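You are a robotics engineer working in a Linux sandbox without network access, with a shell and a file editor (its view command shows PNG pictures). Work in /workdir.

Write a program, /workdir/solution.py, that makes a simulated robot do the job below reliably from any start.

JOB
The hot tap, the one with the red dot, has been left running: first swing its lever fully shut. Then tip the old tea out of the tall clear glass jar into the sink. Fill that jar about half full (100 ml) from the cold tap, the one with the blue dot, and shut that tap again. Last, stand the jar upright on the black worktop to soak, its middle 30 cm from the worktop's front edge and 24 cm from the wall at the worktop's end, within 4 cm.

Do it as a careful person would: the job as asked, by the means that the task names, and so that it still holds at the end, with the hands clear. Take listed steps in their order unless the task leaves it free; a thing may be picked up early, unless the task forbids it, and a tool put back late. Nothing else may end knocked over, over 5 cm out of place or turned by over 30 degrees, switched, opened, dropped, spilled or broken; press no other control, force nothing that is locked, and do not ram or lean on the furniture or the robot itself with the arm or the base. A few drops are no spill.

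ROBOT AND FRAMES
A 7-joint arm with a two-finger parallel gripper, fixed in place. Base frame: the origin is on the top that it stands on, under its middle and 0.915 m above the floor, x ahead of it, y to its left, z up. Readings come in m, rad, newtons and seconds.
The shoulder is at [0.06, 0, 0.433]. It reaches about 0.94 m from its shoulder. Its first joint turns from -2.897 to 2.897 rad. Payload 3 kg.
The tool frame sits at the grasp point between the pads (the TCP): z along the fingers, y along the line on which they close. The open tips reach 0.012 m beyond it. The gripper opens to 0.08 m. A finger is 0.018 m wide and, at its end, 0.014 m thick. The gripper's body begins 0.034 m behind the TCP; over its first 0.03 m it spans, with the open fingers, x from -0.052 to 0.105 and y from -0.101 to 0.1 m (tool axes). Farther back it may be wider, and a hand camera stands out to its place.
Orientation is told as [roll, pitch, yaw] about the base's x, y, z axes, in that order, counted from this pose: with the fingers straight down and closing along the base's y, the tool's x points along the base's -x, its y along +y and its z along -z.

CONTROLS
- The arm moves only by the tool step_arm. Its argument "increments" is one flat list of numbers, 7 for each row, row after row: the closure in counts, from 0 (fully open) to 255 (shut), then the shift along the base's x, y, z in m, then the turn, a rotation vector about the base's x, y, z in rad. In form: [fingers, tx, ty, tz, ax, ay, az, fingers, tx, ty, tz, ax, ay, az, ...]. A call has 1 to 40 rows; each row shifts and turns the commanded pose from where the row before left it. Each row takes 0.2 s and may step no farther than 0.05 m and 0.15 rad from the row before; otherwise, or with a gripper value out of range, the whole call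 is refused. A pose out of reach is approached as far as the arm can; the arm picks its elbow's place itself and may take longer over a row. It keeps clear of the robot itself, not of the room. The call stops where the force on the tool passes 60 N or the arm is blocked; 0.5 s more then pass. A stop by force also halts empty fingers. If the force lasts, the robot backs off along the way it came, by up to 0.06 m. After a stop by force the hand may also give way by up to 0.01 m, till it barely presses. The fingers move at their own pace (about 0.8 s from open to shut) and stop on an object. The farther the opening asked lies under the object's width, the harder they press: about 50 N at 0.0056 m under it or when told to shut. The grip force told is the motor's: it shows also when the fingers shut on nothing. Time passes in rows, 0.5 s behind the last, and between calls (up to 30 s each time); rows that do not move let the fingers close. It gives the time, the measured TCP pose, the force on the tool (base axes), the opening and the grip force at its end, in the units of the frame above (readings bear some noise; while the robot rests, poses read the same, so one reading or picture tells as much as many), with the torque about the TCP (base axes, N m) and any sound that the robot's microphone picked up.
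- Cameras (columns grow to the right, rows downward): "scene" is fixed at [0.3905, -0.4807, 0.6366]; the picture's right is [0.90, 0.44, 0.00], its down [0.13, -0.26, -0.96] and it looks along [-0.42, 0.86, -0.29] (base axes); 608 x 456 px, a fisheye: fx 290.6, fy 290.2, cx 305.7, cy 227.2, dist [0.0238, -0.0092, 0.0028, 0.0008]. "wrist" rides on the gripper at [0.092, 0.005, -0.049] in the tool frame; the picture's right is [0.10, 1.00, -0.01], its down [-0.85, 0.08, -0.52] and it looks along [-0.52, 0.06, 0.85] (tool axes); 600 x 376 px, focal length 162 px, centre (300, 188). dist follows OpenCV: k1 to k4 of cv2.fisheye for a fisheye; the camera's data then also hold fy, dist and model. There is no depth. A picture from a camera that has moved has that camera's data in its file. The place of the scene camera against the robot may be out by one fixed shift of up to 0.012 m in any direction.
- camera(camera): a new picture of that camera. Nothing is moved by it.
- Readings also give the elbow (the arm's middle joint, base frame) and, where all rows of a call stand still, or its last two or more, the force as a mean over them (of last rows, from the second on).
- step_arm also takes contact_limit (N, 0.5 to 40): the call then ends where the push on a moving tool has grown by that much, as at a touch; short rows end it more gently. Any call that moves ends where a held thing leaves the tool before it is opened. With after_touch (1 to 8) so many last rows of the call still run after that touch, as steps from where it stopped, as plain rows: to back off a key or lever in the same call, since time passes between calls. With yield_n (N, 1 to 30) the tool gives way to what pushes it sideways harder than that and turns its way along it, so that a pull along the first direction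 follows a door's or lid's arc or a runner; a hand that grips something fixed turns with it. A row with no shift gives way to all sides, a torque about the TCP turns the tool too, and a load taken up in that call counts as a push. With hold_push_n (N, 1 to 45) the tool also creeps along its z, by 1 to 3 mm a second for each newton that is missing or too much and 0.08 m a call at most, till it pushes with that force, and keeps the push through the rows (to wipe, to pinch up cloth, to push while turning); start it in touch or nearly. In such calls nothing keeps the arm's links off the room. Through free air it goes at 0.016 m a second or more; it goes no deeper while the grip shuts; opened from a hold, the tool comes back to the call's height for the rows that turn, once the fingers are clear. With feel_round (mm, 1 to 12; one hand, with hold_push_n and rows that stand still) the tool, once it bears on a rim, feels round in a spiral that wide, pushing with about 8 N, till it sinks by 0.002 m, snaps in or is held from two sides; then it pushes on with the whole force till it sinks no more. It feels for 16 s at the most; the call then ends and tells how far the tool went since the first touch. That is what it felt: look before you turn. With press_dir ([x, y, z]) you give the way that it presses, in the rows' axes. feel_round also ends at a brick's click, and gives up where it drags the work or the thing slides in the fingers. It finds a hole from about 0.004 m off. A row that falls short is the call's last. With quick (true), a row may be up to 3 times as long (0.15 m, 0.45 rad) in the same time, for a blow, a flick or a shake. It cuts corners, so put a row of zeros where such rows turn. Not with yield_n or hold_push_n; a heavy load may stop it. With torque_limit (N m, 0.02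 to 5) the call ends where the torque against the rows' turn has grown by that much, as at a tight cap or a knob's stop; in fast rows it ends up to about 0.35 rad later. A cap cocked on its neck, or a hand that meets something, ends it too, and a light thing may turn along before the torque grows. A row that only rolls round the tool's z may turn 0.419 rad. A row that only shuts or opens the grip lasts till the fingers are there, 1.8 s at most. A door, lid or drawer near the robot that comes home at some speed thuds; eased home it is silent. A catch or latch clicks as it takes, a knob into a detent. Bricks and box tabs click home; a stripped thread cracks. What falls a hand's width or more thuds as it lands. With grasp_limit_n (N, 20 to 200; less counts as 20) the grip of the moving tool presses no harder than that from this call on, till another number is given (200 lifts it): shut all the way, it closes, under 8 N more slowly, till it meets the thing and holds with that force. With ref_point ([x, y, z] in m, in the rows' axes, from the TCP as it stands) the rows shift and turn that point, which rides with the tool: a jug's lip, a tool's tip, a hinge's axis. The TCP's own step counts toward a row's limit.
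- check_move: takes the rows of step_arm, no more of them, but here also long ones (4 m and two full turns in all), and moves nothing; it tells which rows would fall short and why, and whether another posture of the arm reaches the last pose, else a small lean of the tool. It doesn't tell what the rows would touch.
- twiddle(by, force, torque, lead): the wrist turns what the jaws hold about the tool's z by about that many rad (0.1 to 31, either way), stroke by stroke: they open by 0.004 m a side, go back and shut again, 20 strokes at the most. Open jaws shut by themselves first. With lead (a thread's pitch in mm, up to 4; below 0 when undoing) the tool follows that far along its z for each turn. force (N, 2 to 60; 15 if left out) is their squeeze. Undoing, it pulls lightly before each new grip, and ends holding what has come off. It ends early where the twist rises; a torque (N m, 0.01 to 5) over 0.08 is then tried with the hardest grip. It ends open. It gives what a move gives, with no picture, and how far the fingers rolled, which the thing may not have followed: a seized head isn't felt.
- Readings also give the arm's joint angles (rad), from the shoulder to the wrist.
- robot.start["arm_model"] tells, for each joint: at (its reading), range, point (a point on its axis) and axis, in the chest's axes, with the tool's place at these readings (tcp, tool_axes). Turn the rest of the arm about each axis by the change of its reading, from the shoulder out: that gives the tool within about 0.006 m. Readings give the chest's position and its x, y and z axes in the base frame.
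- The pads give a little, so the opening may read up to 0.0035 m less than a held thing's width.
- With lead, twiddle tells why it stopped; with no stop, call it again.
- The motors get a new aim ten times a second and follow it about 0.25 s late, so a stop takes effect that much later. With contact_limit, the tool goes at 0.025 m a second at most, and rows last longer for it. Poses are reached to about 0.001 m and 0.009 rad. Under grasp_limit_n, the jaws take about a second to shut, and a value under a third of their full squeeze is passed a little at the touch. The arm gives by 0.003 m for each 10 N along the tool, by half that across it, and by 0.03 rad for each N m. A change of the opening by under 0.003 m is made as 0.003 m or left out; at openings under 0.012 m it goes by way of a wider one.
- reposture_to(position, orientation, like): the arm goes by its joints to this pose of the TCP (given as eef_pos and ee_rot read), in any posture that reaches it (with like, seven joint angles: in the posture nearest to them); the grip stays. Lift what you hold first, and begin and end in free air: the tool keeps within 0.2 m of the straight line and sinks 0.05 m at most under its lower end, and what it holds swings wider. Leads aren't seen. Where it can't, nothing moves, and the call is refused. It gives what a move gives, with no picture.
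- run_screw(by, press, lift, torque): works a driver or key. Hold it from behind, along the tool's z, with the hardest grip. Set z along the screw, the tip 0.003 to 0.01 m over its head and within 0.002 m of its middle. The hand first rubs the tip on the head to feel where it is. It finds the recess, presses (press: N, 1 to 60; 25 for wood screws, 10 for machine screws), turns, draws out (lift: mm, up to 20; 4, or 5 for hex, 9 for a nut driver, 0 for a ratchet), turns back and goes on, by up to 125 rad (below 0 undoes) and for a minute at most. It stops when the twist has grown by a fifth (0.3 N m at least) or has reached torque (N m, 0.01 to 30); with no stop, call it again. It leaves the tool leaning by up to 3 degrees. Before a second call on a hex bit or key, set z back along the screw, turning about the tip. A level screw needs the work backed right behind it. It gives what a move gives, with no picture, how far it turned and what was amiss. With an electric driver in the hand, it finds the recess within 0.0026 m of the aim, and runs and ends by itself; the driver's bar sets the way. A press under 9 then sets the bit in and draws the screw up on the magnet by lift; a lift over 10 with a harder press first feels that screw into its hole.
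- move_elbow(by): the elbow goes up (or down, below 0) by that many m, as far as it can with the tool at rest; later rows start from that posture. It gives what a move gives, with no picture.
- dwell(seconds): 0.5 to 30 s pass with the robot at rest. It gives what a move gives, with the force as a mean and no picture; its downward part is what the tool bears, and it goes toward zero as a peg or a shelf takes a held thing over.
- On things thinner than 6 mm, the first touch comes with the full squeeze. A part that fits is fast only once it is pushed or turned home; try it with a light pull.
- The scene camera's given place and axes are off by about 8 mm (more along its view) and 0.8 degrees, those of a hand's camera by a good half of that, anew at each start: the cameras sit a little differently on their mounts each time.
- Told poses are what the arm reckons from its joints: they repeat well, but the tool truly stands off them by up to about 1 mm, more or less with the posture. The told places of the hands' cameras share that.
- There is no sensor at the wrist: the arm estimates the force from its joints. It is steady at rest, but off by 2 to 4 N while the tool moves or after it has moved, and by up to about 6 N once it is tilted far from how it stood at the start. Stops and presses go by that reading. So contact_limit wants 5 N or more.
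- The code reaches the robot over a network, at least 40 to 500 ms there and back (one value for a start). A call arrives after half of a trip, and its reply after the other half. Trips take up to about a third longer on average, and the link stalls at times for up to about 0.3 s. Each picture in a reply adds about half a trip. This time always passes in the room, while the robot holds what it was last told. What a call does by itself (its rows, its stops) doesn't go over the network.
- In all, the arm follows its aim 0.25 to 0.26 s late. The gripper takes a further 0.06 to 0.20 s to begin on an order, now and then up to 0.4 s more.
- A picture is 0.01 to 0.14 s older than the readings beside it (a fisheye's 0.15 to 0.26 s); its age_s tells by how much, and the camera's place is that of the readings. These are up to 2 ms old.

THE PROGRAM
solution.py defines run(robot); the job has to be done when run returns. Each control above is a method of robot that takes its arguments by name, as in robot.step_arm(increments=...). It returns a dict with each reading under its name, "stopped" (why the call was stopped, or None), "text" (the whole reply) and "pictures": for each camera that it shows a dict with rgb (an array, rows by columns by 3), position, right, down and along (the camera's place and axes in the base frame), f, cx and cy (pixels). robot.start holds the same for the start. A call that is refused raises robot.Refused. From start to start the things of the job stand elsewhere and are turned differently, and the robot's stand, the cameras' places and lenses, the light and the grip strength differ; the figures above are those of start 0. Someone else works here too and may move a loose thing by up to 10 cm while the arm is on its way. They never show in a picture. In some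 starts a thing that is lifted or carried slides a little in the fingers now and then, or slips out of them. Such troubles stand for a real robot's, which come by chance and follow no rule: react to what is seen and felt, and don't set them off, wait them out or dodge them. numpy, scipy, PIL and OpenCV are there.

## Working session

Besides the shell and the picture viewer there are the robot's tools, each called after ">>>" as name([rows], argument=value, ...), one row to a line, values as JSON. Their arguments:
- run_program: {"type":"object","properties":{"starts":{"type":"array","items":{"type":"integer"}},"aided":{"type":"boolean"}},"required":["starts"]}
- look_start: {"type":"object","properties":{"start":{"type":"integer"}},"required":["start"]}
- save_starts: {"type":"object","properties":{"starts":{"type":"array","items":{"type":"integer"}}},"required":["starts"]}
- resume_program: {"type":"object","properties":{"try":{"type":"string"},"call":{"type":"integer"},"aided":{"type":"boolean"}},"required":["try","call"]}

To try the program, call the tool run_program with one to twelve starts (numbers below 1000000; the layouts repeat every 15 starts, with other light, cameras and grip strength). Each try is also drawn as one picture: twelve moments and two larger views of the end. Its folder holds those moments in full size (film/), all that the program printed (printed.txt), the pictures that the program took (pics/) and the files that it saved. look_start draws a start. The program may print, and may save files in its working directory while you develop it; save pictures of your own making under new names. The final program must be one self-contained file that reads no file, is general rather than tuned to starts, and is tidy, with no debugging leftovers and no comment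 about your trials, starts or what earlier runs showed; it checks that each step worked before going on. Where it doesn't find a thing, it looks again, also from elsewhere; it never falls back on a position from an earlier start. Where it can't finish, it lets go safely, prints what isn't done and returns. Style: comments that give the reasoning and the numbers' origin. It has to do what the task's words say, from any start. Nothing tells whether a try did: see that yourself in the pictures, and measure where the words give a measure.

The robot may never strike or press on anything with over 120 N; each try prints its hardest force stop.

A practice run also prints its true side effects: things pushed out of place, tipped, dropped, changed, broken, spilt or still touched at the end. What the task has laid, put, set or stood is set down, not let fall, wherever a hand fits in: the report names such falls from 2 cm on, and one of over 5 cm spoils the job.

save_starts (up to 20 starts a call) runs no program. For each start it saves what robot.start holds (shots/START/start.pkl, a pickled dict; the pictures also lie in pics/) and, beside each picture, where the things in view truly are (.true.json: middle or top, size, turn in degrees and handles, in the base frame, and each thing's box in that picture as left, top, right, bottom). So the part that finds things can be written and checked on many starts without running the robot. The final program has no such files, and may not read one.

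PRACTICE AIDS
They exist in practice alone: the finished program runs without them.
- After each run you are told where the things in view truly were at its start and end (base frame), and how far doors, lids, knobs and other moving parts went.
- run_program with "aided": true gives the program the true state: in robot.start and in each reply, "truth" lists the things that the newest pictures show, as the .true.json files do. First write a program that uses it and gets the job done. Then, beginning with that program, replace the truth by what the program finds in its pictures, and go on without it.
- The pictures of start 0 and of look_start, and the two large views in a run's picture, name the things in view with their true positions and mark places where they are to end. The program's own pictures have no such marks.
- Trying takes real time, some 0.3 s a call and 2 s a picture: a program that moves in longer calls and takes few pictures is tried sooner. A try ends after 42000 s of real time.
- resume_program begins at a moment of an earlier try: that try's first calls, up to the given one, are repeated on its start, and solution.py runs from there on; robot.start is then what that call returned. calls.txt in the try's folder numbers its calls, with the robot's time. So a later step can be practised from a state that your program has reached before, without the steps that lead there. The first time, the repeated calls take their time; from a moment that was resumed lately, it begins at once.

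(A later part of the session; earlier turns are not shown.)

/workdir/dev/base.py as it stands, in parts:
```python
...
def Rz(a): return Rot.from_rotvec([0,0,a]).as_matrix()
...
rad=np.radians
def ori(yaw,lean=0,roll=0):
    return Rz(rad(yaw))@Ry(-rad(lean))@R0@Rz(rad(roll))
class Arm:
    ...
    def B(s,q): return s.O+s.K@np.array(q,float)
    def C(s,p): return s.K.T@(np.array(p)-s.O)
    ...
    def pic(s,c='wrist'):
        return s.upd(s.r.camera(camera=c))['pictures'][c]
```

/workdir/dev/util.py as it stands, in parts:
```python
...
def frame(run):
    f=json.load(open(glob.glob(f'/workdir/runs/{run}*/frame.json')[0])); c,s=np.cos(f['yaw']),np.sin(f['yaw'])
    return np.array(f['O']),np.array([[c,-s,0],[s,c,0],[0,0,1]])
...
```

>>> run_program(starts=[1,2,3,4,5,6,7,8,9,11,13,14], aided=true)

```text
start 1: the program ran to its end; ended at 148 s after 97 calls; force stops 0; side effects: sill jar0 tipped; the hand isn't clear of sill jar0; picture: runs/005_start1/film.png
truly, at the start (base frame, m): hot tap lever middle [0.05, 0.381, 0.132], turned to 40.0 degrees (shut 0.0, open 90.0); small glass jar middle [0.504, 0.56, 0.047], turned 101.0 degrees; sink middle [0.075, 0.151, -0.086], turned -43.0 degrees; worktop end top [0.571, 0.592, -0.01], turned -43.0 degrees
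truly, at the end (base frame, m): hot tap lever middle [0.048, 0.376, 0.132], turned to -0.0 degrees (shut 0.0, open 90.0); small glass jar middle [0.575, 0.463, 0.02], turned 162.0 degrees; sink middle [0.075, 0.151, -0.086], turned -43.0 degrees; worktop end top [0.571, 0.592, -0.01], turned -43.0 degrees; green tumbler middle [0.638, 0.686, 0.072], turned -43.0 degrees; glass ramekin middle [0.297, 0.698, 0.01], turned -51.0 degrees; pink dosing cup middle [0.215, 0.557, 0.019], turned -58.0 degrees; glass ramekin middle [0.36, 0.762, 0.01], turned -28.0 degrees; cold tap lever middle [0.175, 0.505, 0.132], turned to 8.6 degrees (shut 0.0, open 90.0); glass ramekin middle [0.417, 0.829, 0.01], turned 9.0 degrees
truly, parts that move: hot tap lever turns from 0 (shut) to 90 (open) degrees: 40 at the start, -0 to 40 on the way, -0 at the end; cold tap lever turns from 0 (shut) to 90 (open) degrees: 0 at the start, 0 to 8.6 on the way, 8.6 at the end; hand soap pump slides from 0 (shut) to 13 (open) mm: -0 at the start, -0 to -0 on the way, -0 at the end
.569, 1.283, 0.037]
t 127.6 at [ 0.16   -0.1693  0.0294] err [ 0.0006  0.001  -0.0006] roterr [ 0.0039  0.0026 -0.0007] F [-3.5, -2.4, 2.5] q [0.44, 1.011, 0.161, 2.189, 1.649, 1.234, -0.065]
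t 129.5 at [ 0.1776 -0.1217  0.0308] err [ 0.0003 -0.0001  0.0008] roterr [-0.0021 -0.0032 -0.0005] F [-2.7, -1.1, 2.8] q [0.49, 1.023, 0.232, 2.161, 1.738, 1.168, -0.065]
FLOW [(130.9, 2.66), (132.3, 2.68), (133.6, 2.68), (134.9, 2.69), (136.3, 2.7), (137.6, 2.7)] -0.5896003617084298
t 139.6 at [ 0.1587 -0.1703  0.0301] err [-0.0007  0.0001  0.0001] roterr [-0.002  -0.0034 -0.0004] F [-3.1, -0.8, 3.1] q [0.443, 1.004, 0.157, 2.197, 1.651, 1.23, -0.066]
t 141.8 at [ 0.1598 -0.2103  0.0996] err [-0.0002 -0.0003 -0.0004] roterr [ 0.001   0.0017 -0.0008] F [-2.0, -0.4, 3.2] q [0.379, 0.787, 0.133, 2.328, 1.567, 1.269, 0.033]
t 145.0 at [ 0.4175 -0.3312  0.0999] err [ 0.0012  0.0004 -0.0001] roterr [0.0023 0.0014 0.0039] F [-4.6, -2.8, 3.0] q [0.386, 0.983, 0.222, 1.803, 2.334, 0.972, 0.134]
!! lost

start 2: the program ran to its end; ended at 218 s after 127 calls; force stops 0; side effects: none; picture: runs/005_start2/film.png
truly, at the start (base frame, m): hot tap lever middle [0.127, 0.397, 0.134], turned to 40.0 degrees (shut 0.0, open 90.0); small glass jar middle [0.771, 0.483, 0.049], turned 70.0 degrees; sink middle [0.119, 0.166, -0.085], turned -52.0 degrees; worktop end top [0.673, 0.53, -0.008], turned -52.0 degrees
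truly, at the end (base frame, m): hot tap lever middle [0.124, 0.392, 0.134], turned to -0.0 degrees (shut 0.0, open 90.0); small glass jar middle [0.593, 0.569, 0.049], turned 84.0 degrees; sink middle [0.119, 0.166, -0.085], turned -52.0 degrees; worktop end top [0.673, 0.53, -0.008], turned -52.0 degrees; green tumbler middle [0.753, 0.614, 0.074], turned -52.0 degrees; pink dosing cup middle [0.366, 0.579, 0.021], turned -56.0 degrees; cold tap lever middle [0.268, 0.501, 0.134], turned to -0.0 degrees (shut 0.0, open 90.0); glass ramekin middle [0.495, 0.721, 0.012], turned -52.0 degrees; glass ramekin middle [0.416, 0.695, 0.012], turned -55.0 degrees; hand soap pump middle [0.213, 0.55, 0.183], slid to -0.0 (shut 0.0, open 0.013); glass ramekin middle [0.544, 0.791, 0.012], turned -5.0 degrees; hand soap bottle middle [0.211, 0.556, 0.075], turned 9.0 degrees
truly, parts that move: hot tap lever turns from 0 (shut) to 90 (open) degrees: 40 at the start, -0 to 40 on the way, -0 at the end; cold tap lever turns from 0 (shut) to 90 (open) degrees: 0 at the start, 0 to 17.3 on the way, -0 at the end; hand soap pump slides from 0 (shut) to 13 (open) mm: -0 at the start, -0 to -0 on the way, -0 at the end
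 0.075]
t 206.2 at [ 0.472  -0.1633  0.0995] err [ 0.0002  0.0001 -0.0005] roterr [ 0.0014  0.0026 -0.0032] F [1.2, 0.3, -1.3] q [0.349, 1.229, 0.487, 1.389, 2.122, 0.667, 0.187]
!! extra {'stopped in row 8': "the force on the tool changed by as much as was asked; the commanded pose now lies on the row's line, as far along as the tool got"}
STOP stopped in row 8: the force on the tool changed by as much as was asked; the commanded pose now lies on the row's line, as far along as the tool got
t 210.8 at [ 0.4726 -0.1638  0.0834] err [ 0.0008 -0.0005  0.0074] roterr [0.0006 0.0035 0.0048] F [3.3, 1.0, 2.0] q [0.361, 1.271, 0.475, 1.347, 2.098, 0.677, 0.202]
t 215.1 at [ 0.4277 -0.1956  0.1003] err [0.001  0.001  0.0003] roterr [-0.0039 -0.0016 -0.0006] F [2.5, 1.8, 1.6] q [0.234, 1.134, 0.492, 1.606, 2.133, 0.744, 0.106]
t 217.7 at [ 0.4101 -0.2099  0.2192] err [-0.0005 -0.0013 -0.0008] roterr [0.0009 0.0022 0.0007] F [2.6, 2.8, -0.1] q [0.173, 0.787, 0.567, 1.824, 2.112, 0.536, 0.284]

start 3: the program ran to its end; ended at 188 s after 127 calls; force stops 0; side effects: none; picture: runs/005_start3/film.png
truly, at the start (base frame, m): hot tap lever middle [0.072, 0.412, 0.128], turned to 40.0 degrees (shut 0.0, open 90.0); small glass jar middle [0.629, 0.535, 0.043], turned 158.0 degrees; sink middle [0.109, 0.183, -0.091], turned -40.0 degrees; worktop end top [0.582, 0.648, -0.014], turned -40.0 degrees; cold tap lever middle [0.19, 0.541, 0.128], turned to 0.0 degrees (shut 0.0, open 90.0); hand soap pump middle [0.127, 0.577, 0.176], slid to -0.0 (shut 0.0, open 0.013); pink dosing cup middle [0.296, 0.615, 0.015], turned -23.0 degrees
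truly, at the end (base frame, m): hot tap lever middle [0.07, 0.406, 0.128], turned to -0.0 degrees (shut 0.0, open 90.0); small glass jar middle [0.495, 0.671, 0.043], turned 172.0 degrees; sink middle [0.109, 0.183, -0.091], turned -40.0 degrees; worktop end top [0.582, 0.648, -0.014], turned -40.0 degrees; green tumbler middle [0.645, 0.745, 0.068], turned -40.0 degrees; pink dosing cup middle [0.296, 0.615, 0.015], turned -23.0 degrees; cold tap lever middle [0.19, 0.541, 0.128], turned to -0.0 degrees (shut 0.0, open 90.0); glass ramekin middle [0.372, 0.798, 0.005], turned -55.0 degrees; glass ramekin middle [0.297, 0.76, 0.005], turned -99.0 degrees; glass ramekin middle [0.423, 0.872, 0.005], turned -8.0 degrees; hand soap pump middle [0.127, 0.577, 0.176], slid to -0.0 (shut 0.0, open 0.013); hand soap bottle middle [0.124, 0.584, 0.069], turned 20.0 degrees
truly, parts that move: hot tap lever turns from 0 (shut) to 90 (open) degrees: 40 at the start, -0 to 40 on the way, -0 at the end; cold tap lever turns from 0 (shut) to 90 (open) degrees: 0 at the start, 0 to 12.8 on the way, -0 at the end; hand soap pump slides from 0 (shut) to 13 (open) mm: -0 at the start, -0 to -0 on the way, -0 at the end
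.248]
t 177.6 at [ 0.4723 -0.1644  0.0994] err [ 0.0006 -0.0011 -0.0006] roterr [0.0037 0.0003 0.0017] F [-1.0, -0.8, -6.2] q [0.77, 1.22, 0.182, 1.293, 2.25, 0.791, 0.363]
!! extra {'stopped in row 8': "the force on the tool changed by as much as was asked; the commanded pose now lies on the row's line, as far along as the tool got"}
STOP stopped in row 8: the force on the tool changed by as much as was asked; the commanded pose now lies on the row's line, as far along as the tool got
t 181.7 at [ 0.4723 -0.1645  0.0834] err [ 0.0006 -0.0012  0.0074] roterr [0.0017 0.0003 0.0007] F [0.2, -0.4, -4.1] q [0.771, 1.265, 0.182, 1.251, 2.246, 0.792, 0.36]
t 186.2 at [ 0.4263 -0.1954  0.0998] err [ 0.0002  0.0003 -0.0002] roterr [0.0017 0.0003 0.0007] F [0.3, 0.1, -4.4] q [0.672, 1.107, 0.201, 1.534, 2.253, 0.883, 0.267]
t 188.3 at [ 0.4098 -0.2079  0.2205] err [ 0.0001 -0.0006  0.0005] roterr [-0.0033  0.0051  0.0009] F [0.4, -0.9, -2.9] q [0.675, 0.749, 0.209, 1.766, 2.157, 0.674, 0.459]

start 4: the program ran to its end; ended at 76 s after 52 calls; force stops 0; side effects: none; picture: runs/005_start4/film.png
truly, at the start (base frame, m): hot tap lever middle [0.084, 0.428, 0.136], turned to 40.0 degrees (shut 0.0, open 90.0); small glass jar middle [0.463, 0.664, 0.051], turned -49.0 degrees; sink middle [0.12, 0.2, -0.083], turned -40.0 degrees; worktop end top [0.593, 0.664, -0.007], turned -40.0 degrees
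truly, at the end (base frame, m): small glass jar middle [0.463, 0.664, 0.051], turned -49.0 degrees; sink middle [0.12, 0.2, -0.083], turned -40.0 degrees; worktop end top [0.593, 0.664, -0.007], turned -40.0 degrees; pink dosing cup middle [0.282, 0.628, 0.023], turned -37.0 degrees; cold tap lever middle [0.201, 0.557, 0.136], turned to 0.0 degrees (shut 0.0, open 90.0); glass ramekin middle [0.304, 0.773, 0.013], turned -55.0 degrees; glass ramekin middle [0.385, 0.815, 0.013], turned -40.0 degrees; hand soap bottle middle [0.135, 0.6, 0.076], turned 20.0 degrees; green tumbler middle [0.656, 0.761, 0.076], turned -40.0 degrees; glass ramekin middle [0.409, 0.893, 0.013], turned 1.0 degrees
truly, parts that move: hot tap lever turns from 0 (shut) to 90 (open) degrees: 40 at the start, -0 to 40 on the way, -0 at the end; cold tap lever turns from 0 (shut) to 90 (open) degrees: 0 at the start, 0 to 0 on the way, 0 at the end; hand soap pump slides from 0 (shut) to 13 (open) mm: -0 at the start, -0 to -0 on the way, -0 at the end
, -0.326, 2.035]
!! extra {'out of reach, approached as far as the arm can': 'row 3 (row 3: joint 2, 7 at its end (1 is at the shoulder); short by 0.005 m and 0.052 rad)'}
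t 66.7 at [ 0.3398 -0.1792  0.1647] err [0.1998 0.0308 0.0847] roterr [-0.34    1.9683 -0.6866] F [2.7, 1.6, 2.4] q [-0.178, 1.717, 1.033, 1.906, -0.913, -0.347, 2.07]
!! extra {'out of reach, approached as far as the arm can': 'row 1 (row 1: joint 2, 7 at its end (1 is at the shoulder); short by 0.023 m and 0.052 rad)'}
t 70.9 at [ 0.3269 -0.1802  0.161 ] err [0.1869 0.0298 0.061 ] roterr [-0.0034 -0.1609 -0.3189] F [1.4, 1.4, 2.2] q [-0.211, 1.728, 1.021, 1.943, -0.929, -0.347, 2.063]
!! extra {'out of reach, approached as far as the arm can': 'row 1 (row 1: joint 2, 7 at its end (1 is at the shoulder); short by 0.013 m and 0.017 rad)'}
t 72.8 at [ 0.3318 -0.189   0.1575] err [-0.0845  0.1425  0.0575] roterr [-0.0627 -0.147   0.3058] F [2.3, 1.7, 1.2] q [-0.213, 1.728, 1.021, 1.927, -0.916, -0.346, 2.063]
!! lost

start 5: the program ran to its end; ended at 228 s after 127 calls; force stops 0; side effects: none; picture: runs/005_start5/film.png
truly, at the start (base frame, m): hot tap lever middle [0.323, 0.263, 0.131], turned to 40.0 degrees (shut 0.0, open 90.0); small glass jar middle [0.753, 0.117, 0.046], turned -118.0 degrees; sink middle [0.185, 0.078, -0.088], turned -86.0 degrees; worktop end top [0.848, 0.065, -0.012], turned -86.0 degrees; hand soap pump middle [0.479, 0.341, 0.179], slid to -0.0 (shut 0.0, open 0.013); bottle brush middle [0.144, 0.32, 0.012], turned 4.0 degrees; cold tap lever middle [0.497, 0.27, 0.131], turned to 0.0 degrees (shut 0.0, open 90.0); hand soap bottle middle [0.482, 0.347, 0.071], turned -26.0 degrees
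truly, at the end (base frame, m): hot tap lever middle [0.318, 0.261, 0.131], turned to -0.0 degrees (shut 0.0, open 90.0); small glass jar middle [0.802, 0.144, 0.046], turned -117.0 degrees; sink middle [0.185, 0.078, -0.088], turned -86.0 degrees; worktop end top [0.848, 0.065, -0.012], turned -86.0 degrees; green tumbler middle [0.961, 0.088, 0.071], turned -86.0 degrees; pink dosing cup middle [0.602, 0.277, 0.018], turned -55.0 degrees; cold tap lever middle [0.497, 0.27, 0.131], turned to -0.0 degrees (shut 0.0, open 90.0); glass ramekin middle [0.728, 0.326, 0.008], turned -106.0 degrees; glass ramekin middle [0.81, 0.321, 0.008], turned -72.0 degrees; glass ramekin middle [0.892, 0.339, 0.008], turned -141.0 degrees; hand soap pump middle [0.479, 0.341, 0.179], slid to -0.0 (shut 0.0, open 0.013); hand soap bottle middle [0.482, 0.347, 0.071], turned -26.0 degrees; sink plug middle [0.567, 0.033, -0.148], turned -121.0 degrees
truly, parts that move: hot tap lever turns from 0 (shut) to 90 (open) degrees: 40 at the start, -0 to 40 on the way, -0 at the end; hand soap pump slides from 0 (shut) to 13 (open) mm: -0 at the start, -0 to -0 on the way, -0 at the end; cold tap lever turns from 0 (shut) to 90 (open) degrees: 0 at the start, 0 to 17.4 on the way, -0 at the end
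 214.7 at [ 0.4724 -0.1638  0.1005] err [ 0.0006 -0.0005  0.0005] roterr [ 0.0056 -0.004   0.0002] F [1.7, 0.5, -5.8] q [0.037, 1.093, 0.052, 1.536, 2.379, 0.941, 0.319]
!! extra {'stopped in row 9': "the force on the tool changed by as much as was asked; the commanded pose now lies on the row's line, as far along as the tool got"}
STOP stopped in row 9: the force on the tool changed by as much as was asked; the commanded pose now lies on the row's line, as far along as the tool got
t 220.0 at [ 0.4712 -0.163   0.0827] err [-0.0005  0.0003  0.0067] roterr [-0.0007 -0.0001 -0.0006] F [1.0, 0.6, -3.1] q [0.037, 1.136, 0.052, 1.501, 2.379, 0.939, 0.311]
t 224.8 at [ 0.4258 -0.1943  0.1004] err [0.     0.001  0.0004] roterr [-0.0014 -0.0006 -0.0015] F [2.5, -0.8, -5.2] q [-0.03, 1.0, 0.051, 1.738, 2.358, 1.031, 0.255]
t 227.4 at [ 0.4093 -0.2076  0.2198] err [-0.0001 -0.0009 -0.0002] roterr [ 0.0002 -0.0002 -0.0007] F [1.9, -0.8, -4.7] q [-0.017, 0.641, 0.054, 1.948, 2.243, 0.798, 0.429]

start 6: the program ran to its end; ended at 128 s after 97 calls; force stops 0; side effects: sill jar0 tipped; spilled 37 ml or g; something was spilt; picture: runs/005_start6/film.png
truly, at the start (base frame, m): hot tap lever middle [0.284, 0.219, 0.133], turned to 40.0 degrees (shut 0.0, open 90.0); small glass jar middle [0.702, -0.05, 0.048], turned -149.0 degrees; sink middle [0.146, 0.034, -0.086], turned -86.0 degrees; worktop end top [0.809, 0.021, -0.009], turned -86.0 degrees; hand soap pump middle [0.44, 0.297, 0.182], slid to -0.0 (shut 0.0, open 0.013); cold tap lever middle [0.458, 0.226, 0.133], turned to 0.0 degrees (shut 0.0, open 90.0); hand soap bottle middle [0.443, 0.303, 0.074], turned -26.0 degrees; bottle brush middle [0.144, 0.278, 0.014], turned 4.0 degrees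; pink dosing cup middle [0.596, 0.203, 0.02], turned -136.0 degrees; sink window sash middle [0.467, 0.445, 0.666], turned to 0.0 degrees (shut 0.0, open 60.0)
truly, at the end (base frame, m): hot tap lever middle [0.278, 0.217, 0.133], turned to -0.0 degrees (shut 0.0, open 90.0); small glass jar middle [0.477, -0.055, -0.13], turned -61.0 degrees; sink middle [0.146, 0.034, -0.086], turned -86.0 degrees; worktop end top [0.809, 0.021, -0.009], turned -86.0 degrees; green tumbler middle [0.922, 0.044, 0.073], turned -86.0 degrees; pink dosing cup middle [0.596, 0.203, 0.02], turned -136.0 degrees; sink plug middle [0.463, -0.005, -0.145], turned -138.0 degrees; glass ramekin middle [0.772, 0.273, 0.011], turned -79.0 degrees; cold tap lever middle [0.46, 0.226, 0.133], turned to 13.6 degrees (shut 0.0, open 90.0); glass ramekin middle [0.691, 0.304, 0.011], turned -131.0 degrees; glass ramekin middle [0.857, 0.303, 0.011], turned -107.0 degrees; hand soap bottle middle [0.443, 0.303, 0.074], turned -26.0 degrees; hand soap pump middle [0.44, 0.297, 0.182], slid to -0.0 (shut 0.0, open 0.013)
truly, parts that move: hot tap lever turns from 0 (shut) to 90 (open) degrees: 40 at the start, -0 to 40 on the way, -0 at the end; hand soap pump slides from 0 (shut) to 13 (open) mm: -0 at the start, -0 to -0 on the way, -0 at the end; cold tap lever turns from 0 (shut) to 90 (open) degrees: 0 at the start, 0 to 13.6 on the way, 13.6 at the end; sink window sash turns from 0 (shut) to 60 (open) degrees: 0 at the start, 0 to 0 on the way, 0 at the end
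7161952028
t 121.8 at [ 0.1592 -0.1705  0.0301] err [-0.0003 -0.0002  0.0001] roterr [-0.0025  0.0034 -0.0026] F [-0.7, 0.5, -5.0] q [0.173, 1.066, -0.398, 2.241, 1.799, 1.724, -0.04]
t 123.6 at [ 0.1602 -0.2099  0.1005] err [0.0002 0.0001 0.0005] roterr [ 0.0003 -0.005   0.0042] F [0.4, 1.2, -3.9] q [0.188, 0.899, -0.534, 2.342, 1.676, 1.773, 0.014]
!! t 126.3 jar [ 0.1643 -0.1992  0.059 ] -> [ 0.2069 -0.2764 -0.074 ] inhand [-0.0382  0.      0.0198] -> [-0.1982 -0.1041 -0.0951] tilt 22 gap 0.0 23.0 stopped in row 11: the held thing left the tool; the commanded pose is now the measured one
!! extra {'heard': 'thud', 'stopped in row 11': 'the held thing left the tool; the commanded pose is now the measured one'}
STOP stopped in row 11: the held thing left the tool; the commanded pose is now the measured one
t 126.3 at [ 0.373  -0.3109  0.1003] err [-0.0431  0.0203  0.0003] roterr [ 0.0011 -0.0013  0.1509] F [0.9, -0.8, -3.2] q [0.091, 0.925, -0.367, 2.063, 2.44, 1.403, 0.349]
!! lost

start 7: the program ran to its end; ended at 163 s after 127 calls; force stops 0; side effects: none; picture: runs/005_start7/film.png
truly, at the start (base frame, m): hot tap lever middle [0.391, 0.168, 0.132], turned to 40.0 degrees (shut 0.0, open 90.0); small glass jar middle [0.769, -0.013, 0.047], turned 44.0 degrees; sink middle [0.228, 0.005, -0.086], turned -94.0 degrees; worktop end top [0.881, -0.106, -0.01], turned -94.0 degrees
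truly, at the end (base frame, m): hot tap lever middle [0.385, 0.166, 0.132], turned to -0.0 degrees (shut 0.0, open 90.0); small glass jar middle [0.847, -0.022, 0.047], turned 45.0 degrees; sink middle [0.228, 0.005, -0.086], turned -94.0 degrees; worktop end top [0.881, -0.106, -0.01], turned -94.0 degrees; green tumbler middle [0.997, -0.099, 0.073], turned -94.0 degrees; pink dosing cup middle [0.686, 0.13, 0.019], turned -50.0 degrees; cold tap lever middle [0.565, 0.149, 0.132], turned to -0.0 degrees (shut 0.0, open 90.0); glass ramekin middle [0.881, 0.152, 0.01], turned -93.0 degrees; glass ramekin middle [0.798, 0.177, 0.01], turned -153.0 degrees; hand soap pump middle [0.557, 0.221, 0.181], slid to -0.0 (shut 0.0, open 0.013); glass ramekin middle [0.974, 0.157, 0.01], turned -53.0 degrees; hand soap bottle middle [0.561, 0.227, 0.073], turned -34.0 degrees
truly, parts that move: hot tap lever turns from 0 (shut) to 90 (open) degrees: 40 at the start, -0 to 40 on the way, -0 at the end; cold tap lever turns from 0 (shut) to 90 (open) degrees: 0 at the start, 0 to 13.1 on the way, -0 at the end; hand soap pump slides from 0 (shut) to 13 (open) mm: -0 at the start, -0 to -0 on the way, -0 at the end
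]
t 154.3 at [ 0.4727 -0.1624  0.1003] err [0.0012 0.0006 0.0003] roterr [-0.0015 -0.0026  0.0035] F [1.8, -1.6, -1.2] q [-0.407, 1.22, 0.377, 1.342, 2.157, 0.71, 0.257]
!! extra {'stopped in row 9': "the force on the tool changed by as much as was asked; the commanded pose now lies on the row's line, as far along as the tool got"}
STOP stopped in row 9: the force on the tool changed by as much as was asked; the commanded pose now lies on the row's line, as far along as the tool got
t 158.1 at [ 0.4728 -0.164   0.0823] err [ 0.0013 -0.001   0.0063] roterr [0.0038 0.0011 0.0029] F [2.3, -0.3, -1.7] q [-0.398, 1.269, 0.37, 1.299, 2.143, 0.719, 0.267]
t 161.4 at [ 0.4236 -0.1923  0.0997] err [ 0.0001 -0.0006 -0.0003] roterr [0.0015 0.0011 0.0011] F [0.9, -1.4, 0.2] q [-0.515, 1.119, 0.382, 1.574, 2.169, 0.799, 0.176]
t 162.9 at [ 0.4056 -0.2016  0.22  ] err [-0.0007  0.0004 -0.    ] roterr [-0.0036 -0.0021 -0.007 ] F [1.8, -1.0, -0.4] q [-0.546, 0.761, 0.431, 1.799, 2.147, 0.588, 0.337]

start 8: the program ran to its end; ended at 201 s after 127 calls; force stops 0; side effects: none; picture: runs/005_start8/film.png
truly, at the start (base frame, m): hot tap lever middle [0.458, 0.187, 0.13], turned to 40.0 degrees (shut 0.0, open 90.0); small glass jar middle [0.844, -0.227, 0.045], turned -18.0 degrees; sink middle [0.297, 0.021, -0.089], turned -93.0 degrees; worktop end top [0.952, -0.078, -0.012], turned -93.0 degrees; hand soap pump middle [0.623, 0.243, 0.179], slid to -0.0 (shut 0.0, open 0.013); cold tap lever middle [0.632, 0.171, 0.13], turned to 0.0 degrees (shut 0.0, open 90.0); bottle brush middle [0.302, 0.269, 0.011], turned -3.0 degrees; hand soap bottle middle [0.626, 0.249, 0.071], turned -33.0 degrees
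truly, at the end (base frame, m): hot tap lever middle [0.452, 0.185, 0.13], turned to -0.0 degrees (shut 0.0, open 90.0); small glass jar middle [0.918, 0.004, 0.045], turned -2.0 degrees; sink middle [0.297, 0.021, -0.089], turned -93.0 degrees; worktop end top [0.952, -0.078, -0.012], turned -93.0 degrees; green tumbler middle [1.068, -0.07, 0.07], turned -93.0 degrees; pink dosing cup middle [0.752, 0.18, 0.017], turned -107.0 degrees; cold tap lever middle [0.632, 0.171, 0.13], turned to -0.0 degrees (shut 0.0, open 90.0); glass ramekin middle [0.863, 0.201, 0.008], turned -59.0 degrees; glass ramekin middle [0.947, 0.18, 0.008], turned -104.0 degrees; glass ramekin middle [1.037, 0.184, 0.008], turned -123.0 degrees; hand soap pump middle [0.623, 0.243, 0.179], slid to -0.0 (shut 0.0, open 0.013); hand soap bottle middle [0.626, 0.249, 0.071], turned -33.0 degrees; sink plug middle [0.647, -0.071, -0.148], turned -83.0 degrees
truly, parts that move: hot tap lever turns from 0 (shut) to 90 (open) degrees: 40 at the start, -0 to 40 on the way, -0 at the end; hand soap pump slides from 0 (shut) to 13 (open) mm: -0 at the start, -0 to -0 on the way, -0 at the end; cold tap lever turns from 0 (shut) to 90 (open) degrees: 0 at the start, 0 to 13.6 on the way, -0 at the end
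89.3 at [ 0.4723 -0.1646  0.0999] err [ 0.0007 -0.0015 -0.0001] roterr [ 0.0001  0.0038 -0.0023] F [1.5, 2.1, -3.6] q [0.028, 1.435, -0.171, 0.885, 2.36, 0.764, 0.702]
!! extra {'stopped in row 8': "the force on the tool changed by as much as was asked; the commanded pose now lies on the row's line, as far along as the tool got"}
STOP stopped in row 8: the force on the tool changed by as much as was asked; the commanded pose now lies on the row's line, as far along as the tool got
t 193.7 at [ 0.4717 -0.1636  0.0829] err [ 0.0001 -0.0004  0.0069] roterr [ 0.0017 -0.0032 -0.0031] F [2.1, 2.7, -1.1] q [0.019, 1.501, -0.164, 0.806, 2.361, 0.756, 0.7]
t 198.5 at [ 0.4238 -0.1921  0.0994] err [-0.0002  0.0004 -0.0006] roterr [-0.0027  0.0001  0.0011] F [2.7, 2.6, -1.8] q [-0.031, 1.236, -0.124, 1.262, 2.375, 0.911, 0.534]
t 200.8 at [ 0.4071 -0.2042  0.2201] err [ 0.0001 -0.0011  0.0001] roterr [ 0.0013  0.0027 -0.0025] F [0.7, 0.9, -2.1] q [0.024, 0.88, -0.171, 1.539, 2.201, 0.756, 0.71]

start 9: the program ran to its end; ended at 162 s after 127 calls; force stops 0; side effects: none; picture: runs/005_start9/film.png
truly, at the start (base frame, m): hot tap lever middle [0.39, 0.169, 0.129], turned to 40.0 degrees (shut 0.0, open 90.0); small glass jar middle [0.798, 0.02, 0.044], turned 85.0 degrees; sink middle [0.222, 0.01, -0.09], turned -96.0 degrees; worktop end top [0.873, -0.117, -0.013], turned -96.0 degrees; cold tap lever middle [0.563, 0.145, 0.129], turned to 0.0 degrees (shut 0.0, open 90.0); hand soap pump middle [0.557, 0.218, 0.177], slid to -0.0 (shut 0.0, open 0.013); pink dosing cup middle [0.628, 0.132, 0.016], turned -69.0 degrees; hand soap bottle middle [0.561, 0.224, 0.07], turned -36.0 degrees
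truly, at the end (base frame, m): hot tap lever middle [0.384, 0.167, 0.129], turned to -0.0 degrees (shut 0.0, open 90.0); small glass jar middle [0.841, -0.033, 0.044], turned 81.0 degrees; sink middle [0.222, 0.01, -0.09], turned -96.0 degrees; worktop end top [0.873, -0.117, -0.013], turned -96.0 degrees; green tumbler middle [0.989, -0.114, 0.069], turned -96.0 degrees; cold tap lever middle [0.563, 0.145, 0.129], turned to -0.0 degrees (shut 0.0, open 90.0); glass ramekin middle [0.877, 0.14, 0.007], turned -80.0 degrees; pink dosing cup middle [0.628, 0.132, 0.016], turned -69.0 degrees; glass ramekin middle [0.794, 0.168, 0.007], turned -126.0 degrees; glass ramekin middle [0.969, 0.142, 0.007], turned -142.0 degrees; hand soap bottle middle [0.561, 0.224, 0.07], turned -36.0 degrees; sink plug middle [0.564, -0.084, -0.149], turned -84.0 degrees
truly, parts that move: hot tap lever turns from 0 (shut) to 90 (open) degrees: 40 at the start, -0 to 40 on the way, -0 at the end; cold tap lever turns from 0 (shut) to 90 (open) degrees: 0 at the start, 0 to 20.3 on the way, -0 at the end; hand soap pump slides from 0 (shut) to 13 (open) mm: -0 at the start, -0 to -0 on the way, -0 at the end
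t [ 0.4724 -0.1643  0.1002] err [ 0.0008 -0.0012  0.0002] roterr [-0.0046 -0.0019  0.004 ] F [-1.2, -1.5, -0.6] q [0.038, 1.169, -0.225, 1.426, 2.499, 0.997, 0.501]
!! extra {'stopped in row 9': "the force on the tool changed by as much as was asked; the commanded pose now lies on the row's line, as far along as the tool got"}
STOP stopped in row 9: the force on the tool changed by as much as was asked; the commanded pose now lies on the row's line, as far along as the tool got
t 156.3 at [ 0.4725 -0.1643  0.083 ] err [ 0.0009 -0.0012  0.007 ] roterr [-0.0005  0.0001  0.0045] F [-3.1, -0.1, 0.8] q [0.026, 1.215, -0.215, 1.386, 2.503, 0.998, 0.494]
t 160.4 at [ 0.4231 -0.1928  0.1004] err [-0.0007 -0.0004  0.0004] roterr [-0.0015 -0.0003  0.0006] F [0.4, -0.7, 1.1] q [-0.01, 1.061, -0.215, 1.656, 2.477, 1.11, 0.422]
t 162.0 at [ 0.4076 -0.203   0.2196] err [ 0.0008 -0.0002 -0.0004] roterr [ 0.0033  0.0002 -0.0011] F [0.0, -1.9, 2.0] q [0.058, 0.717, -0.274, 1.868, 2.302, 0.895, 0.586]

start 11: the program ran to its end; ended at 153 s after 127 calls; force stops 0; side effects: none; picture: runs/005_start11/film.png
truly, at the start (base frame, m): hot tap lever middle [0.046, 0.428, 0.13], turned to 40.0 degrees (shut 0.0, open 90.0); small glass jar middle [0.617, 0.552, 0.046], turned -128.0 degrees; sink middle [0.09, 0.201, -0.088], turned -38.0 degrees; worktop end top [0.547, 0.682, -0.012], turned -38.0 degrees; cold tap lever middle [0.159, 0.561, 0.13], turned to 0.0 degrees (shut 0.0, open 90.0); hand soap pump middle [0.095, 0.596, 0.179], slid to -0.0 (shut 0.0, open 0.013); hand soap bottle middle [0.091, 0.602, 0.071], turned 22.0 degrees; bottle brush middle [-0.111, 0.347, 0.012], turned 52.0 degrees; pink dosing cup middle [0.235, 0.674, 0.017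], turned -31.0 degrees
truly, at the end (base frame, m): hot tap lever middle [0.044, 0.423, 0.13], turned to -0.0 degrees (shut 0.0, open 90.0); small glass jar middle [0.464, 0.699, 0.045], turned -116.0 degrees; sink middle [0.09, 0.201, -0.088], turned -38.0 degrees; worktop end top [0.547, 0.682, -0.012], turned -38.0 degrees; green tumbler middle [0.606, 0.781, 0.071], turned -38.0 degrees; pink dosing cup middle [0.235, 0.674, 0.017], turned -31.0 degrees; glass ramekin middle [0.337, 0.822, 0.008], turned 14.0 degrees; cold tap lever middle [0.159, 0.561, 0.13], turned to -0.0 degrees (shut 0.0, open 90.0); glass ramekin middle [0.256, 0.78, 0.008], turned -2.0 degrees; hand soap pump middle [0.095, 0.596, 0.179], slid to -0.0 (shut 0.0, open 0.013); glass ramekin middle [0.357, 0.906, 0.008], turned -59.0 degrees; hand soap bottle middle [0.091, 0.602, 0.071], turned 22.0 degrees; sink plug middle [0.365, 0.447, -0.148], turned -84.0 degrees
truly, parts that move: hot tap lever turns from 0 (shut) to 90 (open) degrees: 40 at the start, -0 to 40 on the way, -0 at the end; cold tap lever turns from 0 (shut) to 90 (open) degrees: 0 at the start, 0 to 9.2 on the way, -0 at the end; hand soap pump slides from 0 (shut) to 13 (open) mm: -0 at the start, -0 to -0 on the way, -0 at the end
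0.487]
!! extra {'stopped in row 7': "the force on the tool changed by as much as was asked; the commanded pose now lies on the row's line, as far along as the tool got"}
STOP stopped in row 7: the force on the tool changed by as much as was asked; the commanded pose now lies on the row's line, as far along as the tool got
t 148.7 at [ 0.4724 -0.1634  0.0894] err [ 0.0006 -0.      0.0134] roterr [ 0.0036 -0.0052 -0.0019] F [-2.2, 1.2, -0.9] q [1.025, 1.25, -0.082, 1.255, 2.405, 0.887, 0.48]
!! t 150.5 jar [ 0.4745 -0.1615  0.058 ] -> [ 0.4774 -0.1669  0.057 ] inhand [-0.0302 -0.0004  0.0091] -> [-0.0311  0.005   0.0092] tilt 0 gap 0.08 0.0 None
t 151.8 at [ 0.4262 -0.1962  0.0998] err [-0.0008  0.0007 -0.0002] roterr [-0.0033  0.0011 -0.0006] F [-1.7, 0.6, -0.2] q [0.962, 1.094, -0.066, 1.536, 2.388, 0.991, 0.398]
t 153.2 at [ 0.4109 -0.2094  0.2198] err [-0.     -0.0005 -0.0002] roterr [-0.0047  0.0025  0.0081] F [-0.9, 1.0, -0.3] q [1.004, 0.749, -0.101, 1.761, 2.218, 0.794, 0.581]

start 13: the program ran to its end; ended at 179 s after 127 calls; force stops 0; side effects: none; picture: runs/005_start13/film.png
truly, at the start (base frame, m): hot tap lever middle [0.039, 0.411, 0.132], turned to 40.0 degrees (shut 0.0, open 90.0); small glass jar middle [0.648, 0.504, 0.048], turned -1.0 degrees; sink middle [0.074, 0.183, -0.086], turned -41.0 degrees; worktop end top [0.55, 0.644, -0.01], turned -41.0 degrees; cold tap lever middle [0.158, 0.54, 0.132], turned to 0.0 degrees (shut 0.0, open 90.0); hand soap pump middle [0.094, 0.577, 0.181], slid to -0.0 (shut 0.0, open 0.013); hand soap bottle middle [0.092, 0.583, 0.073], turned 20.0 degrees; pink dosing cup middle [0.241, 0.654, 0.019], turned -94.0 degrees
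truly, at the end (base frame, m): hot tap lever middle [0.037, 0.406, 0.132], turned to -0.0 degrees (shut 0.0, open 90.0); small glass jar middle [0.463, 0.666, 0.048], turned 17.0 degrees; sink middle [0.074, 0.183, -0.086], turned -41.0 degrees; worktop end top [0.55, 0.644, -0.01], turned -41.0 degrees; green tumbler middle [0.613, 0.741, 0.073], turned -41.0 degrees; pink dosing cup middle [0.241, 0.654, 0.019], turned -94.0 degrees; glass ramekin middle [0.345, 0.79, 0.01], turned -81.0 degrees; cold tap lever middle [0.158, 0.54, 0.132], turned to -0.0 degrees (shut 0.0, open 90.0); glass ramekin middle [0.266, 0.749, 0.01], turned -11.0 degrees; glass ramekin middle [0.385, 0.868, 0.01], turned -8.0 degrees; hand soap pump middle [0.094, 0.577, 0.181], slid to -0.0 (shut 0.0, open 0.013); hand soap bottle middle [0.092, 0.583, 0.073], turned 20.0 degrees; sink plug middle [0.354, 0.383, -0.146], turned -81.0 degrees
truly, parts that move: hot tap lever turns from 0 (shut) to 90 (open) degrees: 40 at the start, -0 to 40 on the way, -0 at the end; cold tap lever turns from 0 (shut) to 90 (open) degrees: 0 at the start, 0 to 13 on the way, -0 at the end; hand soap pump slides from 0 (shut) to 13 (open) mm: -0 at the start, -0 to -0 on the way, -0 at the end
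one
t 169.5 at [ 0.4725 -0.1632  0.101 ] err [0.0007 0.0003 0.001 ] roterr [-0.0014  0.0001 -0.0025] F [1.6, -0.7, -2.2] q [0.894, 1.138, 0.045, 1.426, 2.361, 0.881, 0.372]
!! extra {'stopped in row 8': "the force on the tool changed by as much as was asked; the commanded pose now lies on the row's line, as far along as the tool got"}
STOP stopped in row 8: the force on the tool changed by as much as was asked; the commanded pose now lies on the row's line, as far along as the tool got
t 173.2 at [ 0.4724 -0.1634  0.0865] err [0.0005 0.     0.0105] roterr [-0.0004  0.      0.0045] F [1.3, 0.1, 0.2] q [0.89, 1.178, 0.047, 1.391, 2.349, 0.892, 0.372]
t 176.9 at [ 0.427  -0.198   0.1004] err [-0.0004 -0.0004  0.0004] roterr [ 0.0006 -0.0004  0.0005] F [1.1, -2.0, 0.3] q [0.813, 1.037, 0.058, 1.646, 2.339, 0.988, 0.295]
t 178.6 at [ 0.412  -0.2095  0.2188] err [ 0.0004  0.0003 -0.0012] roterr [ 0.0025  0.0036 -0.0082] F [-0.4, 0.1, 1.2] q [0.845, 0.688, 0.042, 1.859, 2.238, 0.766, 0.471]

start 14: the program ran to its end; ended at 165 s after 127 calls; force stops 1, the hardest at 63 N; side effects: none; picture: runs/005_start14/film.png
truly, at the start (base frame, m): hot tap lever middle [0.316, 0.218, 0.128], turned to 40.0 degrees (shut 0.0, open 90.0); small glass jar middle [0.731, 0.166, 0.043], turned 11.0 degrees; sink middle [0.175, 0.035, -0.091], turned -87.0 degrees; worktop end top [0.838, 0.01, -0.015], turned -87.0 degrees; cold tap lever middle [0.491, 0.221, 0.128], turned to 0.0 degrees (shut 0.0, open 90.0); hand soap pump middle [0.474, 0.293, 0.176], slid to -0.0 (shut 0.0, open 0.013); hand soap bottle middle [0.477, 0.299, 0.068], turned -26.0 degrees; pink dosing cup middle [0.602, 0.248, 0.015], turned -120.0 degrees
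truly, at the end (base frame, m): hot tap lever middle [0.311, 0.215, 0.128], turned to -0.0 degrees (shut 0.0, open 90.0); small glass jar middle [0.793, 0.089, 0.043], turned 5.0 degrees; sink middle [0.175, 0.035, -0.091], turned -87.0 degrees; worktop end top [0.838, 0.01, -0.015], turned -87.0 degrees; green tumbler middle [0.952, 0.031, 0.068], turned -87.0 degrees; cold tap lever middle [0.491, 0.221, 0.128], turned to -0.0 degrees (shut 0.0, open 90.0); glass ramekin middle [0.806, 0.258, 0.005], turned -44.0 degrees; pink dosing cup middle [0.602, 0.248, 0.015], turned -120.0 degrees; glass ramekin middle [0.716, 0.287, 0.005], turned -95.0 degrees; hand soap pump middle [0.474, 0.293, 0.176], slid to -0.0 (shut 0.0, open 0.013); glass ramekin middle [0.892, 0.288, 0.005], turned -40.0 degrees; hand soap bottle middle [0.477, 0.299, 0.068], turned -26.0 degrees
truly, parts that move: hot tap lever turns from 0 (shut) to 90 (open) degrees: 40 at the start, -0 to 40 on the way, -0 at the end; cold tap lever turns from 0 (shut) to 90 (open) degrees: 0 at the start, 0 to 12.7 on the way, -0 at the end; hand soap pump slides from 0 (shut) to 13 (open) mm: -0 at the start, -0 to -0 on the way, -0 at the end
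r': '1, the hardest at 63 N', 'stopped in row 9': "the force on the tool changed by as much as was asked; the commanded pose now lies on the row's line, as far along as the tool got"}
STOP stopped in row 9: the force on the tool changed by as much as was asked; the commanded pose now lies on the row's line, as far along as the tool got
t 159.4 at [ 0.4721 -0.1631  0.0829] err [0.0005 0.     0.0069] roterr [0.0057 0.0019 0.0002] F [0.0, 1.7, 1.1] q [-0.126, 1.117, 0.145, 1.564, 2.34, 0.93, 0.243]
!! extra {'stops so far': '1, the hardest at 63 N'}
!! extra {'stops so far': '1, the hardest at 63 N'}
t 162.8 at [ 0.424  -0.1939  0.1004] err [-0.     -0.0012  0.0004] roterr [-0.0047 -0.0017  0.0043] F [0.2, 3.5, 0.0] q [-0.199, 0.986, 0.138, 1.791, 2.313, 1.018, 0.188]
!! extra {'stops so far': '1, the hardest at 63 N'}
t 164.5 at [ 0.4067 -0.2034  0.2194] err [-0.0004 -0.0002 -0.0006] roterr [-0.001   0.0051 -0.0005] F [1.3, 1.1, 0.6] q [-0.194, 0.621, 0.159, 2.002, 2.239, 0.778, 0.368]
```

```bash
cd /workdir
for s in 1 2 3 5 6 7 8 9 11 13 14; do echo "== $s"; grep "^!! t\|COLD\|FLOW\|GRIP\|^STOP" runs/005_start$s/printed.txt | grep -v "as much as was asked" | sed -e 's/FLOW \[.*\]/FLOW/' | awk '/^GRIP/{if(g++)next} /^(GRIP|COLD)/{printf "%s; ",$0; next} {print}' | cut -c1-215; done; grep -B3 -A1 "^STOP" runs/005_start14/printed.txt | grep -v extra | head -5 | cut -c1-200
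```

```text
== 1
GRIP 0.0588 53.0; !! t 62.0 jar [ 0.4459 -0.2153  0.057 ] -> [ 0.1554 -0.1847  0.064 ] inhand [-0.0429  0.0002  0.0127] -> [-0.0274  0.0004  0.0365] tilt 42 gap 0.0582 51.6 None
!! t 77.6 jar [ 0.1786 -0.1876  0.087 ] -> [ 0.1547 -0.1825  0.062 ] inhand [-0.0268 -0.0005  0.0364] -> [-0.0316 -0.0015  0.0391] tilt 40 gap 0.0581 51.1 None
!! t 81.5 jar [ 0.1547 -0.1825  0.062 ] -> [ 0.4469 -0.3157  0.062 ] inhand [-0.0316 -0.0015  0.0391] -> [-0.0291 -0.0016  0.0416] tilt 45 gap 0.0581 50.2 None
!! t 87.2 jar [ 0.4468 -0.3172  0.062 ] -> [ 0.4209 -0.3305  0.03  ] inhand [-0.0292 -0.001   0.0409] -> [-0.0665  0.001   0.0192] tilt 90 gap 0.0799 0.1 None
COLD 8.6 10; !! t 121.0 jar [ 0.4224 -0.3305  0.03  ] -> [ 0.4237 -0.3334  0.029 ] inhand [-0.0502 -0.      0.0168] -> [-0.0515  0.0031  0.0171] tilt 90 gap 0.0 41.5 None
FLOW -0.5896003617084298
== 2
GRIP 0.059 66.8; COLD 17.3 18; FLOW 10.921003717990134
== 3
GRIP 0.0594 49.9; COLD 12.8 14; FLOW 6.789808615632283
== 5
GRIP 0.0585 33.5; COLD 17.3 18; FLOW 9.752915127495536
== 6
GRIP 0.0593 30.2; COLD 13.6 14; !! t 110.4 jar [ 0.4215 -0.3308  0.074 ] -> [ 0.1623 -0.199   0.06  ] inhand [-0.0243  0.0001  0.0096] -> [-0.0371 -0.0018  0.0194] tilt 3 gap 0.0585 28.8 None
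FLOW 6.972597161952028
!! t 126.3 jar [ 0.1643 -0.1992  0.059 ] -> [ 0.2069 -0.2764 -0.074 ] inhand [-0.0382  0.      0.0198] -> [-0.1982 -0.1041 -0.0951] tilt 22 gap 0.0 23.0 stopped in row 11: the held thing left the tool; the commanded
STOP stopped in row 11: the held thing left the tool; the commanded pose is now the measured one
== 7
GRIP 0.0593 37.2; COLD 13.0 14; FLOW 7.20709675036178
== 8
GRIP 0.0587 56.8; COLD 13.5 14; FLOW 7.198312254542732
== 9
GRIP 0.0588 49.5; COLD 20.3 22; FLOW 14.553748952877038
== 11
GRIP 0.0588 50.6; COLD 9.2 10; !! t 96.7 jar [ 0.4214 -0.3297  0.057 ] -> [ 0.4237 -0.3279  0.057 ] inhand [-0.0249 -0.0001  0.0094] -> [-0.0406 -0.0006  0.0159] tilt 0 gap 0.0582 50.4 None
!! t 99.8 jar [ 0.4237 -0.3279  0.057 ] -> [ 0.1773 -0.1823  0.068 ] inhand [-0.0406 -0.0006  0.0159] -> [-0.0242  0.0069  0.0383] tilt 34 gap 0.0601 51.3 None
!! t 102.4 jar [ 0.1777 -0.1425 -0.001 ] -> [ 0.1918 -0.1007 -0.007 ] inhand [-0.0235  0.0073  0.0383] -> [-0.0297  0.0067  0.0332] tilt 23 gap 0.0598 50.9 None
FLOW -2.0958478372552847
!! t 118.6 jar [ 0.4439 -0.326   0.065 ] -> [ 0.4757 -0.3275  0.057 ] inhand [-0.029   0.0063  0.0335] -> [-0.031   0.021   0.0628] tilt 0 gap 0.0798 0.1 None
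!! t 145.6 jar [ 0.4743 -0.3274  0.075 ] -> [ 0.4751 -0.1623  0.07  ] inhand [-0.0232 -0.0006  0.0082] -> [-0.0299  0.0002  0.0094] tilt 2 gap 0.0582 51.0 None
!! t 150.5 jar [ 0.4745 -0.1615  0.058 ] -> [ 0.4774 -0.1669  0.057 ] inhand [-0.0302 -0.0004  0.0091] -> [-0.0311  0.005   0.0092] tilt 0 gap 0.08 0.0 None
== 13
GRIP 0.0597 20.3; !! t 57.7 jar [ 0.4729 -0.4084  0.074 ] -> [ 0.1411 -0.2084  0.067 ] inhand [-0.0244  0.0007  0.0089] -> [-0.0315  0.0002  0.0095] tilt 1 gap 0.0594 19.8 None
COLD 13.0 14; FLOW 8.054201504593406
!! t 133.2 jar [ 0.1612 -0.2057  0.074 ] -> [ 0.4205 -0.3307  0.068 ] inhand [-0.0244  0.0006  0.0094] -> [-0.0306  0.0003  0.0108] tilt 1 gap 0.0594 19.4 None
!! t 169.5 jar [ 0.4218 -0.3322  0.075 ] -> [ 0.4757 -0.1618  0.072 ] inhand [-0.0234  0.0011  0.0084] -> [-0.0277  0.0009  0.0094] tilt 0 gap 0.0594 20.2 None
== 14
GRIP 0.0589 49.3; STOP stopped in row 8: the force on the tool passed its limit at 63 N (the readings are from after the stop); the commanded pose is now the measured one
COLD 12.7 14; FLOW 6.645749765015855
GRIP 0.0589 49.3
t 45.8 at [ 0.4146 -0.0823  0.0994] err [ 0.0004  0.0005 -0.0006] roterr [-0.0052 -0.0002  0.0028] F [-0.4, 3.8, -1.5] q [-0.054, 0.99, 0.168, 1.789, 2.36, 0.991, 0.152]
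STOP stopped in row 8: the force on the tool passed its limit at 63 N (the readings are from after the stop); the commanded pose is now the measured one
t 48.2 at [ 0.2938 -0.1533  0.1073] err [0.1538 0.0567 0.0073] roterr [-0.0064 -0.0414 -0.2176] F [0.6, 1.9, -1.9] q [-0.192, 0.834, 0.07, 2.161, 2.093, 1.258, 0.066]
--
```

```bash
cd /workdir
cat > dev/e4.py <<'E'
def run(robot):
    a=Arm(robot); a.frame()
    def S(y,l): return ori(y,l,180)
    def go(q,R,**k): return a.go(a.B(q),a.K@R,**k)
    def at(xy,y,back,z): return np.array([xy[0]-back*np.cos(rad(y)),xy[1]-back*np.sin(rad(y)),z])
    def jar(): a.pic(); return a.C(a.T['small glass jar']['centre'])
    go([.12,-.2,.28],S(130,25)); go([.15,-.25,.25],S(70,65)); go([.4,-.3,.25],S(30,78))
    for lean in (78,84,90):
        go([.6,-.38,.2],S(5,lean)); go([.6,-.38,.12],S(5,lean))
        o=go([.6,-.38,.03],S(5,lean),contact_limit=8,v=.004); print(lean,a.C(a.p),o['torque'],o['joint angles'])
        go([.6,-.38,.2],S(5,lean))
    go([.4,-.25,.22],S(30,78))
    for lean in (78,84):
        j=jar()
        go(at(j,30,.06,.2),S(30,lean)); go(at(j,30,.06,.09),S(30,lean)); go(at(j,30,-.008,.085),S(30,lean),contact_limit=10,v=.003)
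        k=jar(); print(lean,Rz(-rad(30))@(k-j),Rz(-rad(30))@(k-a.C(a.p)),a.T['small glass jar']['tilt'])
        go(at(j,30,.06,.09),S(30,lean),v=.005)
E
cat dev/base.py dev/e4.py > solution.py
```

```text
(no output)
```

>>> run_program(starts=[5], aided=true)

```text
start 5: the program ran to its end; ended at 61 s after 28 calls; force stops 0; side effects: none; picture: runs/006_start5/film.png
truly, at the start (base frame, m): hot tap lever middle [0.323, 0.263, 0.131], turned to 40.0 degrees (shut 0.0, open 90.0); small glass jar middle [0.753, 0.117, 0.046], turned -118.0 degrees; sink middle [0.185, 0.078, -0.088], turned -86.0 degrees; worktop end top [0.848, 0.065, -0.012], turned -86.0 degrees; hand soap pump middle [0.479, 0.341, 0.179], slid to -0.0 (shut 0.0, open 0.013); bottle brush middle [0.144, 0.32, 0.012], turned 4.0 degrees; cold tap lever middle [0.497, 0.27, 0.131], turned to 0.0 degrees (shut 0.0, open 90.0); hand soap bottle middle [0.482, 0.347, 0.071], turned -26.0 degrees
truly, at the end (base frame, m): hot tap lever middle [0.323, 0.263, 0.131], turned to 40.0 degrees (shut 0.0, open 90.0); small glass jar middle [0.764, 0.125, 0.046], turned -118.0 degrees; sink middle [0.185, 0.078, -0.088], turned -86.0 degrees; worktop end top [0.848, 0.065, -0.012], turned -86.0 degrees; pink dosing cup middle [0.602, 0.277, 0.018], turned -55.0 degrees; glass ramekin middle [0.728, 0.326, 0.008], turned -106.0 degrees; green tumbler middle [0.961, 0.088, 0.071], turned -86.0 degrees; glass ramekin middle [0.81, 0.321, 0.008], turned -72.0 degrees; sink plug middle [0.567, 0.033, -0.148], turned -121.0 degrees; cold tap lever middle [0.497, 0.27, 0.131], turned to 0.0 degrees (shut 0.0, open 90.0); glass ramekin middle [0.892, 0.339, 0.008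], turned -141.0 degrees; hand soap bottle middle [0.482, 0.347, 0.071], turned -26.0 degrees
truly, parts that move: hot tap lever turns from 0 (shut) to 90 (open) degrees: 40 at the start, 40 to 40 on the way, 40 at the end; hand soap pump slides from 0 (shut) to 13 (open) mm: -0 at the start, -0 to -0 on the way, -0 at the end; cold tap lever turns from 0 (shut) to 90 (open) degrees: 0 at the start, 0 to 0 on the way, 0 at the end
78 [ 0.5977 -0.3797  0.1192] [0.17, -0.65, 0.39] [0.098, 1.644, -0.534, 0.511, 2.857, 0.438, 0.78]
84 [ 0.5986 -0.3799  0.1155] [0.21, -0.6, 0.48] [-0.037, 1.672, -0.175, 0.424, 2.71, 0.489, 0.545]
90 [ 0.5986 -0.38    0.1141] [0.26, -0.63, 0.13] [-0.054, 1.67, -0.147, 0.475, 2.801, 0.634, 0.424]
78 [0.0078 0.0008 0.    ] [-0.0017  0.0005 -0.0271] 0
84 [ 0.0058 -0.0003  0.    ] [-0.0026  0.0007 -0.0267] 0
```

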